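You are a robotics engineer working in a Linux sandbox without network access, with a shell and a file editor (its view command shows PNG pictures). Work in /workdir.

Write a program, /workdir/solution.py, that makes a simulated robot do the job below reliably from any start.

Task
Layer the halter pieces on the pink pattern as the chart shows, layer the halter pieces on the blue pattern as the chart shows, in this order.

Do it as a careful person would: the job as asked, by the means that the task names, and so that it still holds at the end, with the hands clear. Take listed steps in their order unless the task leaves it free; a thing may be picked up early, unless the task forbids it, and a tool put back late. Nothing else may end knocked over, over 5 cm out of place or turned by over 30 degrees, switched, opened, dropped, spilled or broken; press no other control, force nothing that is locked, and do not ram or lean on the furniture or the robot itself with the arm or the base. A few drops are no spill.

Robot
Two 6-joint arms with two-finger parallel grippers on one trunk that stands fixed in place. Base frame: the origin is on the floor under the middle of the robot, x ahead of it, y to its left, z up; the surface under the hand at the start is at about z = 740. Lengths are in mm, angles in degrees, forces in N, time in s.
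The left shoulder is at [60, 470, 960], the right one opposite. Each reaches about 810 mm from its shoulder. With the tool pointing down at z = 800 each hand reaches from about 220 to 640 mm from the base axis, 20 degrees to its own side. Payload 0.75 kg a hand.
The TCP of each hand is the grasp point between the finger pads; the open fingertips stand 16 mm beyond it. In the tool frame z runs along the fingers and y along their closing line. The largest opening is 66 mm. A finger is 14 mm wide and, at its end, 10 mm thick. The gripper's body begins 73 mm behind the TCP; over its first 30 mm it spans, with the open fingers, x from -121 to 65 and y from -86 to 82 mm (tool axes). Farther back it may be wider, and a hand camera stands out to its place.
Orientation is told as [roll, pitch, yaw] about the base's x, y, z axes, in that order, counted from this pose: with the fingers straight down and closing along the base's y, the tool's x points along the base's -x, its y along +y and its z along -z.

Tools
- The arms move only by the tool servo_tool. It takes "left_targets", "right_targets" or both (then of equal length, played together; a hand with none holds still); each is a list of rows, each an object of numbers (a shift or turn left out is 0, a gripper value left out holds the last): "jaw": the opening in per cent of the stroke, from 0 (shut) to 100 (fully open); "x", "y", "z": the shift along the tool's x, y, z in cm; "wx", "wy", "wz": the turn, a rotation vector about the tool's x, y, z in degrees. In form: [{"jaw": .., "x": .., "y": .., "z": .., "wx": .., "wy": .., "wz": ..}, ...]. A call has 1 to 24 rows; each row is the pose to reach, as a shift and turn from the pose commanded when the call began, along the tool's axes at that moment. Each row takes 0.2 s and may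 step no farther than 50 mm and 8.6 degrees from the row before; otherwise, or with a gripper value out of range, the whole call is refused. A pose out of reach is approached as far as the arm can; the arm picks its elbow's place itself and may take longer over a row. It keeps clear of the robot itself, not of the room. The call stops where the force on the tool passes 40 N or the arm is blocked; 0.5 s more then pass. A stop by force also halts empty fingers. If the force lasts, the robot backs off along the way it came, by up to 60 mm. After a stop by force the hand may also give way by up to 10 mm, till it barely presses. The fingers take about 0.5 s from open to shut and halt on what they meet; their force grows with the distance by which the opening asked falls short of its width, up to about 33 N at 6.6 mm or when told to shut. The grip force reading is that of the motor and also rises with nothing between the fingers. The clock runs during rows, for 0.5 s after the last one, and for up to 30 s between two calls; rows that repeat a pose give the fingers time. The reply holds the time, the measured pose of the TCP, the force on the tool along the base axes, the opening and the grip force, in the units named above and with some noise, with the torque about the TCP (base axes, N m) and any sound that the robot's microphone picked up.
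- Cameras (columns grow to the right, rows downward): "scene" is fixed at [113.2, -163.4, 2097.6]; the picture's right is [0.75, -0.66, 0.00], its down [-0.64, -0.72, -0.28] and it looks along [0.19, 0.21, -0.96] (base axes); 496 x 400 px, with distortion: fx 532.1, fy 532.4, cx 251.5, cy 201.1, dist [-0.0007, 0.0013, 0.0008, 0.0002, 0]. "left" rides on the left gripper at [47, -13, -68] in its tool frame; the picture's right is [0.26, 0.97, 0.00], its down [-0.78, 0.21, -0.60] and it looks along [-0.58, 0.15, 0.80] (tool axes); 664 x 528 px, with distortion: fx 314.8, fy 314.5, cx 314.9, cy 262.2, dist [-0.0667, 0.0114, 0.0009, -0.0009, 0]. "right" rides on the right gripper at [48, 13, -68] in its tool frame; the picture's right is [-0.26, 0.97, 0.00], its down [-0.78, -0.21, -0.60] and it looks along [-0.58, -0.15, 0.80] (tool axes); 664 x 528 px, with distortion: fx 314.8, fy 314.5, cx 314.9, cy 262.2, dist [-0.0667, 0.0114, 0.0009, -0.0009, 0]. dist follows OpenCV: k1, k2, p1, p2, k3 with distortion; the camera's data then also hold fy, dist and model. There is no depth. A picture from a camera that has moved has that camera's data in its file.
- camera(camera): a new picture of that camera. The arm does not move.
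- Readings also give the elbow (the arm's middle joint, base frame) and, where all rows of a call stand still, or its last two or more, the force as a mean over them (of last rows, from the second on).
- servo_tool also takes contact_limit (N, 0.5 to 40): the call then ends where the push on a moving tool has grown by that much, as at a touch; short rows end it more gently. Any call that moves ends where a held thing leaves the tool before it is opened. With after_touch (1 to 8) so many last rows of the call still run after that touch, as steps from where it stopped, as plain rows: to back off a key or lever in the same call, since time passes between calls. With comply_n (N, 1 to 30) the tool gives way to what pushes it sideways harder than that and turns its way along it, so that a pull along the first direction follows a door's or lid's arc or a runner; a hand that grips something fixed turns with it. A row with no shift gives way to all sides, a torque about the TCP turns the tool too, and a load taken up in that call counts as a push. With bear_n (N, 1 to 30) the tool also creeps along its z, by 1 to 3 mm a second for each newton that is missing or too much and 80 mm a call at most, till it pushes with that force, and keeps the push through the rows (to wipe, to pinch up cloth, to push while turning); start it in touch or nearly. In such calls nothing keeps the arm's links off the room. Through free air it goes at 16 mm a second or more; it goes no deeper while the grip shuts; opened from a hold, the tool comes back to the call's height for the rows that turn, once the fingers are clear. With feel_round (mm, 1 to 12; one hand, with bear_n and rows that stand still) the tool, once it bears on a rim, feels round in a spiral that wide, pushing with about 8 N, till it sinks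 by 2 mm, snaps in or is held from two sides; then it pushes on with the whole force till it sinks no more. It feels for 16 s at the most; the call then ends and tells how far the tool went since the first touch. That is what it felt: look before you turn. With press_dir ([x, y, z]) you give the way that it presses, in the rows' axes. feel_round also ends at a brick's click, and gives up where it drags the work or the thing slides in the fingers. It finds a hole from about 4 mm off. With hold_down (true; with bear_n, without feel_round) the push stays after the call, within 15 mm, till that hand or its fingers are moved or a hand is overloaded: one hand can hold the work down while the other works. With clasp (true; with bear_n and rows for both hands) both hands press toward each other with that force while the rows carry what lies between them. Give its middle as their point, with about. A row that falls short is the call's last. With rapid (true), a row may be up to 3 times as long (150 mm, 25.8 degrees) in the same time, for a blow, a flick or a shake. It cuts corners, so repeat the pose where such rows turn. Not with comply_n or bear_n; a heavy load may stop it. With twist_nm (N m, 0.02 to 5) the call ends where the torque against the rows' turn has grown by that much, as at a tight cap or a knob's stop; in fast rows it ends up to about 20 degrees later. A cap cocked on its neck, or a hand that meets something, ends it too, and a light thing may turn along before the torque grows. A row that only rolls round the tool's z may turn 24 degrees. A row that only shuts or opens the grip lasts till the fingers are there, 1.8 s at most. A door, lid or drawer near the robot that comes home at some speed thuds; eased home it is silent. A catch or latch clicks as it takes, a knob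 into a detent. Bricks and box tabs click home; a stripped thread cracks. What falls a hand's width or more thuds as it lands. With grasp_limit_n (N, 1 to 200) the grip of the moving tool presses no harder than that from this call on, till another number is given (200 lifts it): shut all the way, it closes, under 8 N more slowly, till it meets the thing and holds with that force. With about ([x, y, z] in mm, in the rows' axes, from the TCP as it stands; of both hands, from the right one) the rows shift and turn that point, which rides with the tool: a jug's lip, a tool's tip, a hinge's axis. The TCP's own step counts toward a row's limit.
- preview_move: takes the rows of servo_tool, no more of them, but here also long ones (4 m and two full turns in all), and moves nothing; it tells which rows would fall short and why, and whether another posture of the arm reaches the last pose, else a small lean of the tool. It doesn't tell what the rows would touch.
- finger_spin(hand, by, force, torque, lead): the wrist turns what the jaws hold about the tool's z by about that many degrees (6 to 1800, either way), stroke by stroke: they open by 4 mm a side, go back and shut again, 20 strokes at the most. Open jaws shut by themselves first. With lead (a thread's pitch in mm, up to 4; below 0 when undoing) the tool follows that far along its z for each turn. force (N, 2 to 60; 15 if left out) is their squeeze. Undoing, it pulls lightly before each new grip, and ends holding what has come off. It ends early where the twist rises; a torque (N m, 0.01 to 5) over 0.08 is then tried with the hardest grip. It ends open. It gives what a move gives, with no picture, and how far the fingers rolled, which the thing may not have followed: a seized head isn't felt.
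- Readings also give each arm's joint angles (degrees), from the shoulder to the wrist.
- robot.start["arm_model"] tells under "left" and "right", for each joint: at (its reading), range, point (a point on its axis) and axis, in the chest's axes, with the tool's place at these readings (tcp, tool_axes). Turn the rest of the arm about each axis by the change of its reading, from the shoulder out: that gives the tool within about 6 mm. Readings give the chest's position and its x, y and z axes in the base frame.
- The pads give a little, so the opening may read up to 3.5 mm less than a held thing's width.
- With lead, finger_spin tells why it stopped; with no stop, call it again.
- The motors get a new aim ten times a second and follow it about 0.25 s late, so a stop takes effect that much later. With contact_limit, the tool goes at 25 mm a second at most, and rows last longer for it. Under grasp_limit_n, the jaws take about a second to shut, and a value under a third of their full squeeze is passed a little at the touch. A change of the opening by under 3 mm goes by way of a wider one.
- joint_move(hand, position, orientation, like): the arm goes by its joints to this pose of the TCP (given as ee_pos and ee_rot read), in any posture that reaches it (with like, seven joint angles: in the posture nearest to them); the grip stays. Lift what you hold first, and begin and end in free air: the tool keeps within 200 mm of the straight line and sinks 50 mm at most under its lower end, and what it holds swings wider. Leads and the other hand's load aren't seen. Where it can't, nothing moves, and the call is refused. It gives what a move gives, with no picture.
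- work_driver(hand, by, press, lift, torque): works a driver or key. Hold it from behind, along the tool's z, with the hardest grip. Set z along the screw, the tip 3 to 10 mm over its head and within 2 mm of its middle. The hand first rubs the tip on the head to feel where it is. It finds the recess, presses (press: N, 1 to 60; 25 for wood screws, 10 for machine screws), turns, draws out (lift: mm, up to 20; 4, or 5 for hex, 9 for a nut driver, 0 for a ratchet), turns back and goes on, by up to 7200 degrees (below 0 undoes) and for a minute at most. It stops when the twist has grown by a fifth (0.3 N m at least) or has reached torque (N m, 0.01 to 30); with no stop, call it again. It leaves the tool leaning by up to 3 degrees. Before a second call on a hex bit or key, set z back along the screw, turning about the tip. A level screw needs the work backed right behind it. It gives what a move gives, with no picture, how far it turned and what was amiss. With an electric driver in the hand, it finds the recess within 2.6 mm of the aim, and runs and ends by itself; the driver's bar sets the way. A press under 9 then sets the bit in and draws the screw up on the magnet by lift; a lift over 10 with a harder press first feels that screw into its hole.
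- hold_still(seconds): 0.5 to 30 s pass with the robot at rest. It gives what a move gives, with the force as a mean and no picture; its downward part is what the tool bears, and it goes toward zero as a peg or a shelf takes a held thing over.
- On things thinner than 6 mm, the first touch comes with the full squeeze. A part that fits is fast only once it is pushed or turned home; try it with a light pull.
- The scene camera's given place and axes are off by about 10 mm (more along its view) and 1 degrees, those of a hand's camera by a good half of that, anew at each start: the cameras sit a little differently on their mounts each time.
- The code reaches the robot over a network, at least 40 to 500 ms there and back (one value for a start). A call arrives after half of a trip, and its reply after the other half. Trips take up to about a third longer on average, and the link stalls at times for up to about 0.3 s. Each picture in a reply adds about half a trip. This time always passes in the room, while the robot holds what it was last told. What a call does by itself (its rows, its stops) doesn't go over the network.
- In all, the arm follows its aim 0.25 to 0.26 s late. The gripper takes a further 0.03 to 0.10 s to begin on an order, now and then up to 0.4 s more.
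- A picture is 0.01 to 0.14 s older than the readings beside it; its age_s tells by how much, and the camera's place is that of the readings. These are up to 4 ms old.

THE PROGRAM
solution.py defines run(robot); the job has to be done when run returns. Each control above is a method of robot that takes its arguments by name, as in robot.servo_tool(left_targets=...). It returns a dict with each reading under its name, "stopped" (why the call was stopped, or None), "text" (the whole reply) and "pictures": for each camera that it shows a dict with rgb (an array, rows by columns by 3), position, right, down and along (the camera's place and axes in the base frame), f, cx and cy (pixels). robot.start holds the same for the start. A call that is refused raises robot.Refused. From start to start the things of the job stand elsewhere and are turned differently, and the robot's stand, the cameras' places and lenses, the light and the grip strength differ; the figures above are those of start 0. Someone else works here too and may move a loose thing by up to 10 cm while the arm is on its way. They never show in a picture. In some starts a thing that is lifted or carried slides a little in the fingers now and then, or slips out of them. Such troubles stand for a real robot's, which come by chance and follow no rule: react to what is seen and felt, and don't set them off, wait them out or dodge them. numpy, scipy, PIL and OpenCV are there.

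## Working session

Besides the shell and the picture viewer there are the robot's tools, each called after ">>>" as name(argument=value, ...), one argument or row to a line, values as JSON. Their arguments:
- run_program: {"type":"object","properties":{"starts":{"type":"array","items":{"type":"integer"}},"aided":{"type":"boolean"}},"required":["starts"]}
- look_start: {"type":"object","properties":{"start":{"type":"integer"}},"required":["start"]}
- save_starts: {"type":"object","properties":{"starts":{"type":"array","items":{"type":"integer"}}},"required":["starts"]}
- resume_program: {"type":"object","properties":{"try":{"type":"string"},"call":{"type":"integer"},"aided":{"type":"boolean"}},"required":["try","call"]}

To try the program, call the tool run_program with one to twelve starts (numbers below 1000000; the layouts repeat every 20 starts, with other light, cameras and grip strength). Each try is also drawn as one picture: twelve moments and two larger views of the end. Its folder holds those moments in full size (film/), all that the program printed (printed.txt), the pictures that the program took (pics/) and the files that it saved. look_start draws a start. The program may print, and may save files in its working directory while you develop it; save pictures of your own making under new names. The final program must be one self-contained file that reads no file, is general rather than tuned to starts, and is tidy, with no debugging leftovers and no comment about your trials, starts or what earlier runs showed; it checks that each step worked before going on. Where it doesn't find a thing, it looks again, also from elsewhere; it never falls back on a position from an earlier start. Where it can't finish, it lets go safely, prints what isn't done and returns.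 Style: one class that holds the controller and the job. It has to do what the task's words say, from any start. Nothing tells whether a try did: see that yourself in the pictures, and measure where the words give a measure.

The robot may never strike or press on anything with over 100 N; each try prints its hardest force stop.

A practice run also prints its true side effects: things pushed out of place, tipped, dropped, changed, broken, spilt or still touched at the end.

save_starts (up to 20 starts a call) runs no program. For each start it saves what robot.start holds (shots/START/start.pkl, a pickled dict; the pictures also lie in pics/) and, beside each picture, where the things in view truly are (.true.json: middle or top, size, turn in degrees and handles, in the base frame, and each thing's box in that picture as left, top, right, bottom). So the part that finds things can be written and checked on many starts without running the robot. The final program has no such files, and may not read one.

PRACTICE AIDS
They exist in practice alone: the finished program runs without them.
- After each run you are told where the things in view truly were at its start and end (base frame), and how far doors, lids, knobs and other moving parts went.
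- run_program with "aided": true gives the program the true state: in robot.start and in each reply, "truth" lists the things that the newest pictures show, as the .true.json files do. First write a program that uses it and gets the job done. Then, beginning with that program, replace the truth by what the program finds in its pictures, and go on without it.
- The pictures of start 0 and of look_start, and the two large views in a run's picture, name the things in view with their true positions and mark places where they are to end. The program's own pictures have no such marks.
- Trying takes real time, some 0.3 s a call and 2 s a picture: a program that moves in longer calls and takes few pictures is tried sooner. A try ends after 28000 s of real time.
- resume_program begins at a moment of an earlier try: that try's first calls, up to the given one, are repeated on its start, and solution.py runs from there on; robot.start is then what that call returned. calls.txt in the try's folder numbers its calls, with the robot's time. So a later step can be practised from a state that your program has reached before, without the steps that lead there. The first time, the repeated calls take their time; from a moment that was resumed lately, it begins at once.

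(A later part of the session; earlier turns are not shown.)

>>> run_program(
  starts=[1,3,4,5,0,2,15,16],
  aided=true,
)

```text
start 1: the program ran to its end; ended at 497 s after 315 calls; force stops 2, the hardest at 40 N; side effects: none; picture: runs/021_start1/film.png
truly, at the start (base frame, mm): gold piece middle [330.0, 316.0, 750.0]; gold piece middle [505.0, -30.0, 750.0]; mesh piece middle [471.0, 143.0, 750.0]; mesh piece middle [294.0, -376.0, 750.0]; lining piece middle [295.0, -30.0, 750.0]; lining piece middle [470.0, -203.0, 750.0]; triangle cup middle [476.0, 316.0, 763.0]; triangle cup middle [476.0, -376.0, 763.0]; pink pattern middle [312.0, 143.0, 751.0], turned -90.0 degrees; blue pattern middle [312.0, -203.0, 751.0], turned -90.0 degrees; green work board middle [400.0, -30.0, 744.0], turned -90.0 degrees; black thumb nut middle [715.0, -230.0, 1175.0], turned -90.0 degrees; black thumb nut middle [715.0, -290.0, 1175.0], turned -90.0 degrees; chart middle [754.0, -207.0, 873.0], turned -85.0 degrees; winder bed middle [760.0, -30.0, 1200.0], turned -90.0 degrees
truly, at the end (base frame, mm): gold piece middle [298.0, 138.0, 754.0]; gold piece middle [319.0, -168.0, 756.0]; mesh piece middle [297.0, 144.0, 756.0]; mesh piece middle [296.0, -201.0, 758.0]; lining piece middle [298.0, 142.0, 757.0]; lining piece middle [294.0, -200.0, 760.0]; triangle cup middle [476.0, 316.0, 763.0]; triangle cup middle [476.0, -376.0, 763.0]; pink pattern middle [312.0, 143.0, 751.0], turned -90.0 degrees; blue pattern middle [312.0, -203.0, 751.0], turned -90.0 degrees; green work board middle [400.0, -30.0, 744.0], turned -90.0 degrees

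start 3: the program ran to its end; ended at 492 s after 301 calls; force stops 4, the hardest at 40 N; side effects: none; picture: runs/021_start3/film.png
truly, at the start (base frame, mm): gold piece middle [330.0, 316.0, 750.0]; gold piece middle [505.0, -30.0, 750.0]; mesh piece middle [471.0, 143.0, 750.0]; mesh piece middle [294.0, -376.0, 750.0]; lining piece middle [295.0, -30.0, 750.0]; lining piece middle [470.0, -203.0, 750.0]; triangle cup middle [476.0, 316.0, 763.0]; triangle cup middle [476.0, -376.0, 763.0]; pink pattern middle [312.0, 143.0, 751.0], turned -90.0 degrees; blue pattern middle [312.0, -203.0, 751.0], turned -90.0 degrees; green work board middle [400.0, -30.0, 744.0], turned -90.0 degrees; black thumb nut middle [715.0, -230.0, 1175.0], turned -90.0 degrees; black thumb nut middle [715.0, -290.0, 1175.0], turned -90.0 degrees
truly, at the end (base frame, mm): gold piece middle [303.0, 137.0, 754.0]; gold piece middle [392.0, -224.0, 758.0]; mesh piece middle [299.0, 142.0, 756.0]; mesh piece middle [371.0, -211.0, 761.0]; lining piece middle [299.0, 141.0, 757.0]; lining piece middle [299.0, -203.0, 757.0]; triangle cup middle [476.0, 316.0, 763.0]; triangle cup middle [476.0, -376.0, 763.0]; pink pattern middle [312.0, 143.0, 751.0], turned -90.0 degrees; blue pattern middle [312.0, -203.0, 751.0], turned -90.0 degrees; green work board middle [400.0, -30.0, 744.0], turned -90.0 degrees; chart middle [716.0, -222.0, 873.0], turned -88.0 degrees

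start 4: the program ran to its end; ended at 501 s after 299 calls; force stops 5, the hardest at 40 N; side effects: none; picture: runs/021_start4/film.png
truly, at the start (base frame, mm): gold piece middle [330.0, 316.0, 750.0]; gold piece middle [505.0, -30.0, 750.0]; mesh piece middle [471.0, 143.0, 750.0]; mesh piece middle [294.0, -376.0, 750.0]; lining piece middle [295.0, -30.0, 750.0]; lining piece middle [470.0, -203.0, 750.0]; triangle cup middle [476.0, 316.0, 763.0]; triangle cup middle [476.0, -376.0, 763.0]; pink pattern middle [312.0, 143.0, 751.0], turned -90.0 degrees; blue pattern middle [312.0, -203.0, 751.0], turned -90.0 degrees; green work board middle [400.0, -30.0, 744.0], turned -90.0 degrees; black thumb nut middle [715.0, -230.0, 1175.0], turned -90.0 degrees
truly, at the end (base frame, mm): gold piece middle [295.0, 146.0, 754.0]; gold piece middle [310.0, -218.0, 759.0]; mesh piece middle [487.0, 143.0, 750.0]; mesh piece middle [298.0, -203.0, 763.0]; lining piece middle [298.0, 141.0, 756.0]; lining piece middle [295.0, -209.0, 767.0]; triangle cup middle [477.0, 315.0, 763.0]; triangle cup middle [476.0, -377.0, 763.0]; pink pattern middle [312.0, 143.0, 751.0], turned -90.0 degrees; blue pattern middle [312.0, -203.0, 751.0], turned -90.0 degrees; green work board middle [400.0, -31.0, 744.0], turned -90.0 degrees

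start 5: the program ran to its end; ended at 460 s after 306 calls; force stops 2, the hardest at 40 N; side effects: none; picture: runs/021_start5/film.png
truly, at the start (base frame, mm): gold piece middle [329.0, 316.0, 750.0]; gold piece middle [505.0, -30.0, 750.0]; mesh piece middle [471.0, 143.0, 750.0]; mesh piece middle [295.0, -376.0, 750.0]; lining piece middle [295.0, -30.0, 750.0]; lining piece middle [471.0, -203.0, 750.0]; triangle cup middle [476.0, 316.0, 763.0]; triangle cup middle [476.0, -376.0, 763.0]; pink pattern middle [312.0, 143.0, 751.0], turned -90.0 degrees; blue pattern middle [312.0, -203.0, 751.0], turned -90.0 degrees; green work board middle [400.0, -30.0, 744.0], turned -90.0 degrees; black thumb nut middle [715.0, -230.0, 1175.0], turned -90.0 degrees
truly, at the end (base frame, mm): gold piece middle [311.0, 146.0, 754.0]; gold piece middle [324.0, -160.0, 762.0]; mesh piece middle [296.0, 139.0, 756.0]; mesh piece middle [298.0, -205.0, 758.0]; lining piece middle [298.0, 140.0, 757.0]; lining piece middle [293.0, -198.0, 760.0]; triangle cup middle [476.0, 316.0, 763.0]; triangle cup middle [476.0, -376.0, 763.0]; pink pattern middle [312.0, 143.0, 751.0], turned -90.0 degrees; blue pattern middle [312.0, -203.0, 751.0], turned -90.0 degrees; green work board middle [400.0, -30.0, 744.0], turned -90.0 degrees

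start 0: the program ran to its end; ended at 493 s after 318 calls; force stops 3, the hardest at 40 N; side effects: none; picture: runs/021_start0/film.png
truly, at the start (base frame, mm): gold piece middle [379.0, 466.0, 750.0]; gold piece middle [555.0, 120.0, 750.0]; mesh piece middle [521.0, 293.0, 750.0]; mesh piece middle [345.0, -226.0, 750.0]; lining piece middle [345.0, 120.0, 750.0]; lining piece middle [521.0, -53.0, 750.0]; triangle cup middle [526.0, 466.0, 763.0]; triangle cup middle [526.0, -226.0, 763.0]; pink pattern middle [362.0, 293.0, 751.0], turned -90.0 degrees; blue pattern middle [362.0, -53.0, 751.0], turned -90.0 degrees; green work board middle [450.0, 120.0, 744.0], turned -90.0 degrees; black thumb nut middle [765.0, -80.0, 1175.0], turned -90.0 degrees; black thumb nut middle [765.0, -140.0, 1175.0], turned -90.0 degrees
truly, at the end (base frame, mm): gold piece middle [368.0, 292.0, 754.0]; gold piece middle [359.0, -54.0, 754.0]; mesh piece middle [354.0, 296.0, 756.0]; mesh piece middle [348.0, -53.0, 755.0]; lining piece middle [348.0, 291.0, 758.0]; lining piece middle [360.0, -51.0, 757.0]; triangle cup middle [526.0, 466.0, 763.0]; triangle cup middle [526.0, -226.0, 763.0]; pink pattern middle [362.0, 293.0, 751.0], turned -90.0 degrees; blue pattern middle [362.0, -53.0, 751.0], turned -90.0 degrees; green work board middle [450.0, 120.0, 744.0], turned -90.0 degrees; skirt on a hanger middle [598.0, -625.0, 1092.0], turned -178.0 degrees

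start 2: the program ran to its end; ended at 456 s after 304 calls; force stops 2, the hardest at 40 N; side effects: none; picture: runs/021_start2/film.png
truly, at the start (base frame, mm): gold piece middle [329.0, 466.0, 750.0]; gold piece middle [505.0, 120.0, 750.0]; mesh piece middle [471.0, 293.0, 750.0]; mesh piece middle [295.0, -226.0, 750.0]; lining piece middle [295.0, 120.0, 750.0]; lining piece middle [471.0, -53.0, 750.0]; triangle cup middle [476.0, 466.0, 763.0]; triangle cup middle [476.0, -226.0, 763.0]; pink pattern middle [312.0, 293.0, 751.0], turned -90.0 degrees; blue pattern middle [312.0, -53.0, 751.0], turned -90.0 degrees; green work board middle [400.0, 120.0, 744.0], turned -90.0 degrees; chart middle [729.0, -34.0, 873.0], turned -85.0 degrees
truly, at the end (base frame, mm): gold piece middle [298.0, 296.0, 754.0]; gold piece middle [328.0, -64.0, 753.0]; mesh piece middle [298.0, 295.0, 756.0]; mesh piece middle [297.0, -48.0, 756.0]; lining piece middle [300.0, 292.0, 757.0]; lining piece middle [477.0, -53.0, 753.0]; triangle cup middle [476.0, 466.0, 763.0]; triangle cup middle [476.0, -226.0, 763.0]; pink pattern middle [312.0, 293.0, 751.0], turned -90.0 degrees; blue pattern middle [313.0, -53.0, 751.0], turned -90.0 degrees; skirt on a hanger middle [548.0, -625.0, 1092.0], turned -178.0 degrees; green work board middle [401.0, 120.0, 744.0], turned -90.0 degrees; blouse on a hanger middle [544.0, -702.0, 1118.0], turned 178.0 degrees

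start 15: the program ran to its end; ended at 493 s after 309 calls; force stops 1, the hardest at 40 N; side effects: none; picture: runs/021_start15/film.png
truly, at the start (base frame, mm): gold piece middle [380.0, 416.0, 750.0]; gold piece middle [555.0, 70.0, 750.0]; mesh piece middle [521.0, 243.0, 750.0]; mesh piece middle [344.0, -276.0, 750.0]; lining piece middle [345.0, 70.0, 750.0]; lining piece middle [521.0, -103.0, 750.0]; triangle cup middle [526.0, 416.0, 763.0]; triangle cup middle [526.0, -276.0, 763.0]; pink pattern middle [362.0, 243.0, 751.0], turned -90.0 degrees; blue pattern middle [362.0, -103.0, 751.0], turned -90.0 degrees; green work board middle [450.0, 70.0, 744.0], turned -90.0 degrees; black thumb nut middle [765.0, -130.0, 1175.0], turned -90.0 degrees
truly, at the end (base frame, mm): gold piece middle [342.0, 237.0, 758.0]; gold piece middle [363.0, -117.0, 754.0]; mesh piece middle [362.0, 259.0, 761.0]; mesh piece middle [349.0, -103.0, 756.0]; lining piece middle [344.0, 256.0, 768.0]; lining piece middle [528.0, -103.0, 755.0]; triangle cup middle [526.0, 416.0, 763.0]; triangle cup middle [526.0, -276.0, 763.0]; pink pattern middle [362.0, 243.0, 751.0], turned -90.0 degrees; blue pattern middle [362.0, -103.0, 751.0], turned -90.0 degrees; skirt on a hanger middle [598.0, -675.0, 1092.0], turned -178.0 degrees; green work board middle [450.0, 70.0, 744.0], turned -90.0 degrees

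start 16: the program ran to its end; ended at 554 s after 304 calls; force stops 5, the hardest at 40 N; side effects: none; picture: runs/021_start16/film.png
truly, at the start (base frame, mm): gold piece middle [280.0, 366.0, 750.0]; gold piece middle [455.0, 20.0, 750.0]; mesh piece middle [421.0, 193.0, 750.0]; mesh piece middle [244.0, -326.0, 750.0]; lining piece middle [245.0, 20.0, 750.0]; lining piece middle [421.0, -153.0, 750.0]; triangle cup middle [426.0, 366.0, 763.0]; triangle cup middle [426.0, -326.0, 763.0]; pink pattern middle [262.0, 193.0, 751.0], turned -90.0 degrees; blue pattern middle [262.0, -153.0, 751.0], turned -90.0 degrees; green work board middle [350.0, 20.0, 744.0], turned -90.0 degrees; black thumb nut middle [665.0, -180.0, 1175.0], turned -90.0 degrees; black thumb nut middle [665.0, -240.0, 1175.0], turned -90.0 degrees; winder bed middle [710.0, 20.0, 1200.0], turned -90.0 degrees; long green board middle [730.0, 20.0, 1174.0], turned -90.0 degrees; stop latch middle [725.0, -304.0, 1173.0], turned -90.0 degrees
truly, at the end (base frame, mm): gold piece middle [270.0, 207.0, 753.0]; gold piece middle [316.0, -117.0, 757.0]; mesh piece middle [248.0, 192.0, 755.0]; mesh piece middle [286.0, -144.0, 762.0]; lining piece middle [269.0, 193.0, 760.0]; lining piece middle [263.0, -151.0, 768.0]; triangle cup middle [426.0, 366.0, 763.0]; triangle cup middle [426.0, -326.0, 763.0]; pink pattern middle [262.0, 193.0, 751.0], turned -90.0 degrees; blue pattern middle [262.0, -153.0, 751.0], turned -90.0 degrees; skirt on a hanger middle [498.0, -725.0, 1092.0], turned -178.0 degrees; green work board middle [350.0, 20.0, 744.0], turned -90.0 degrees; black thumb nut middle [665.0, -240.0, 1175.0], turned -90.0 degrees
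```

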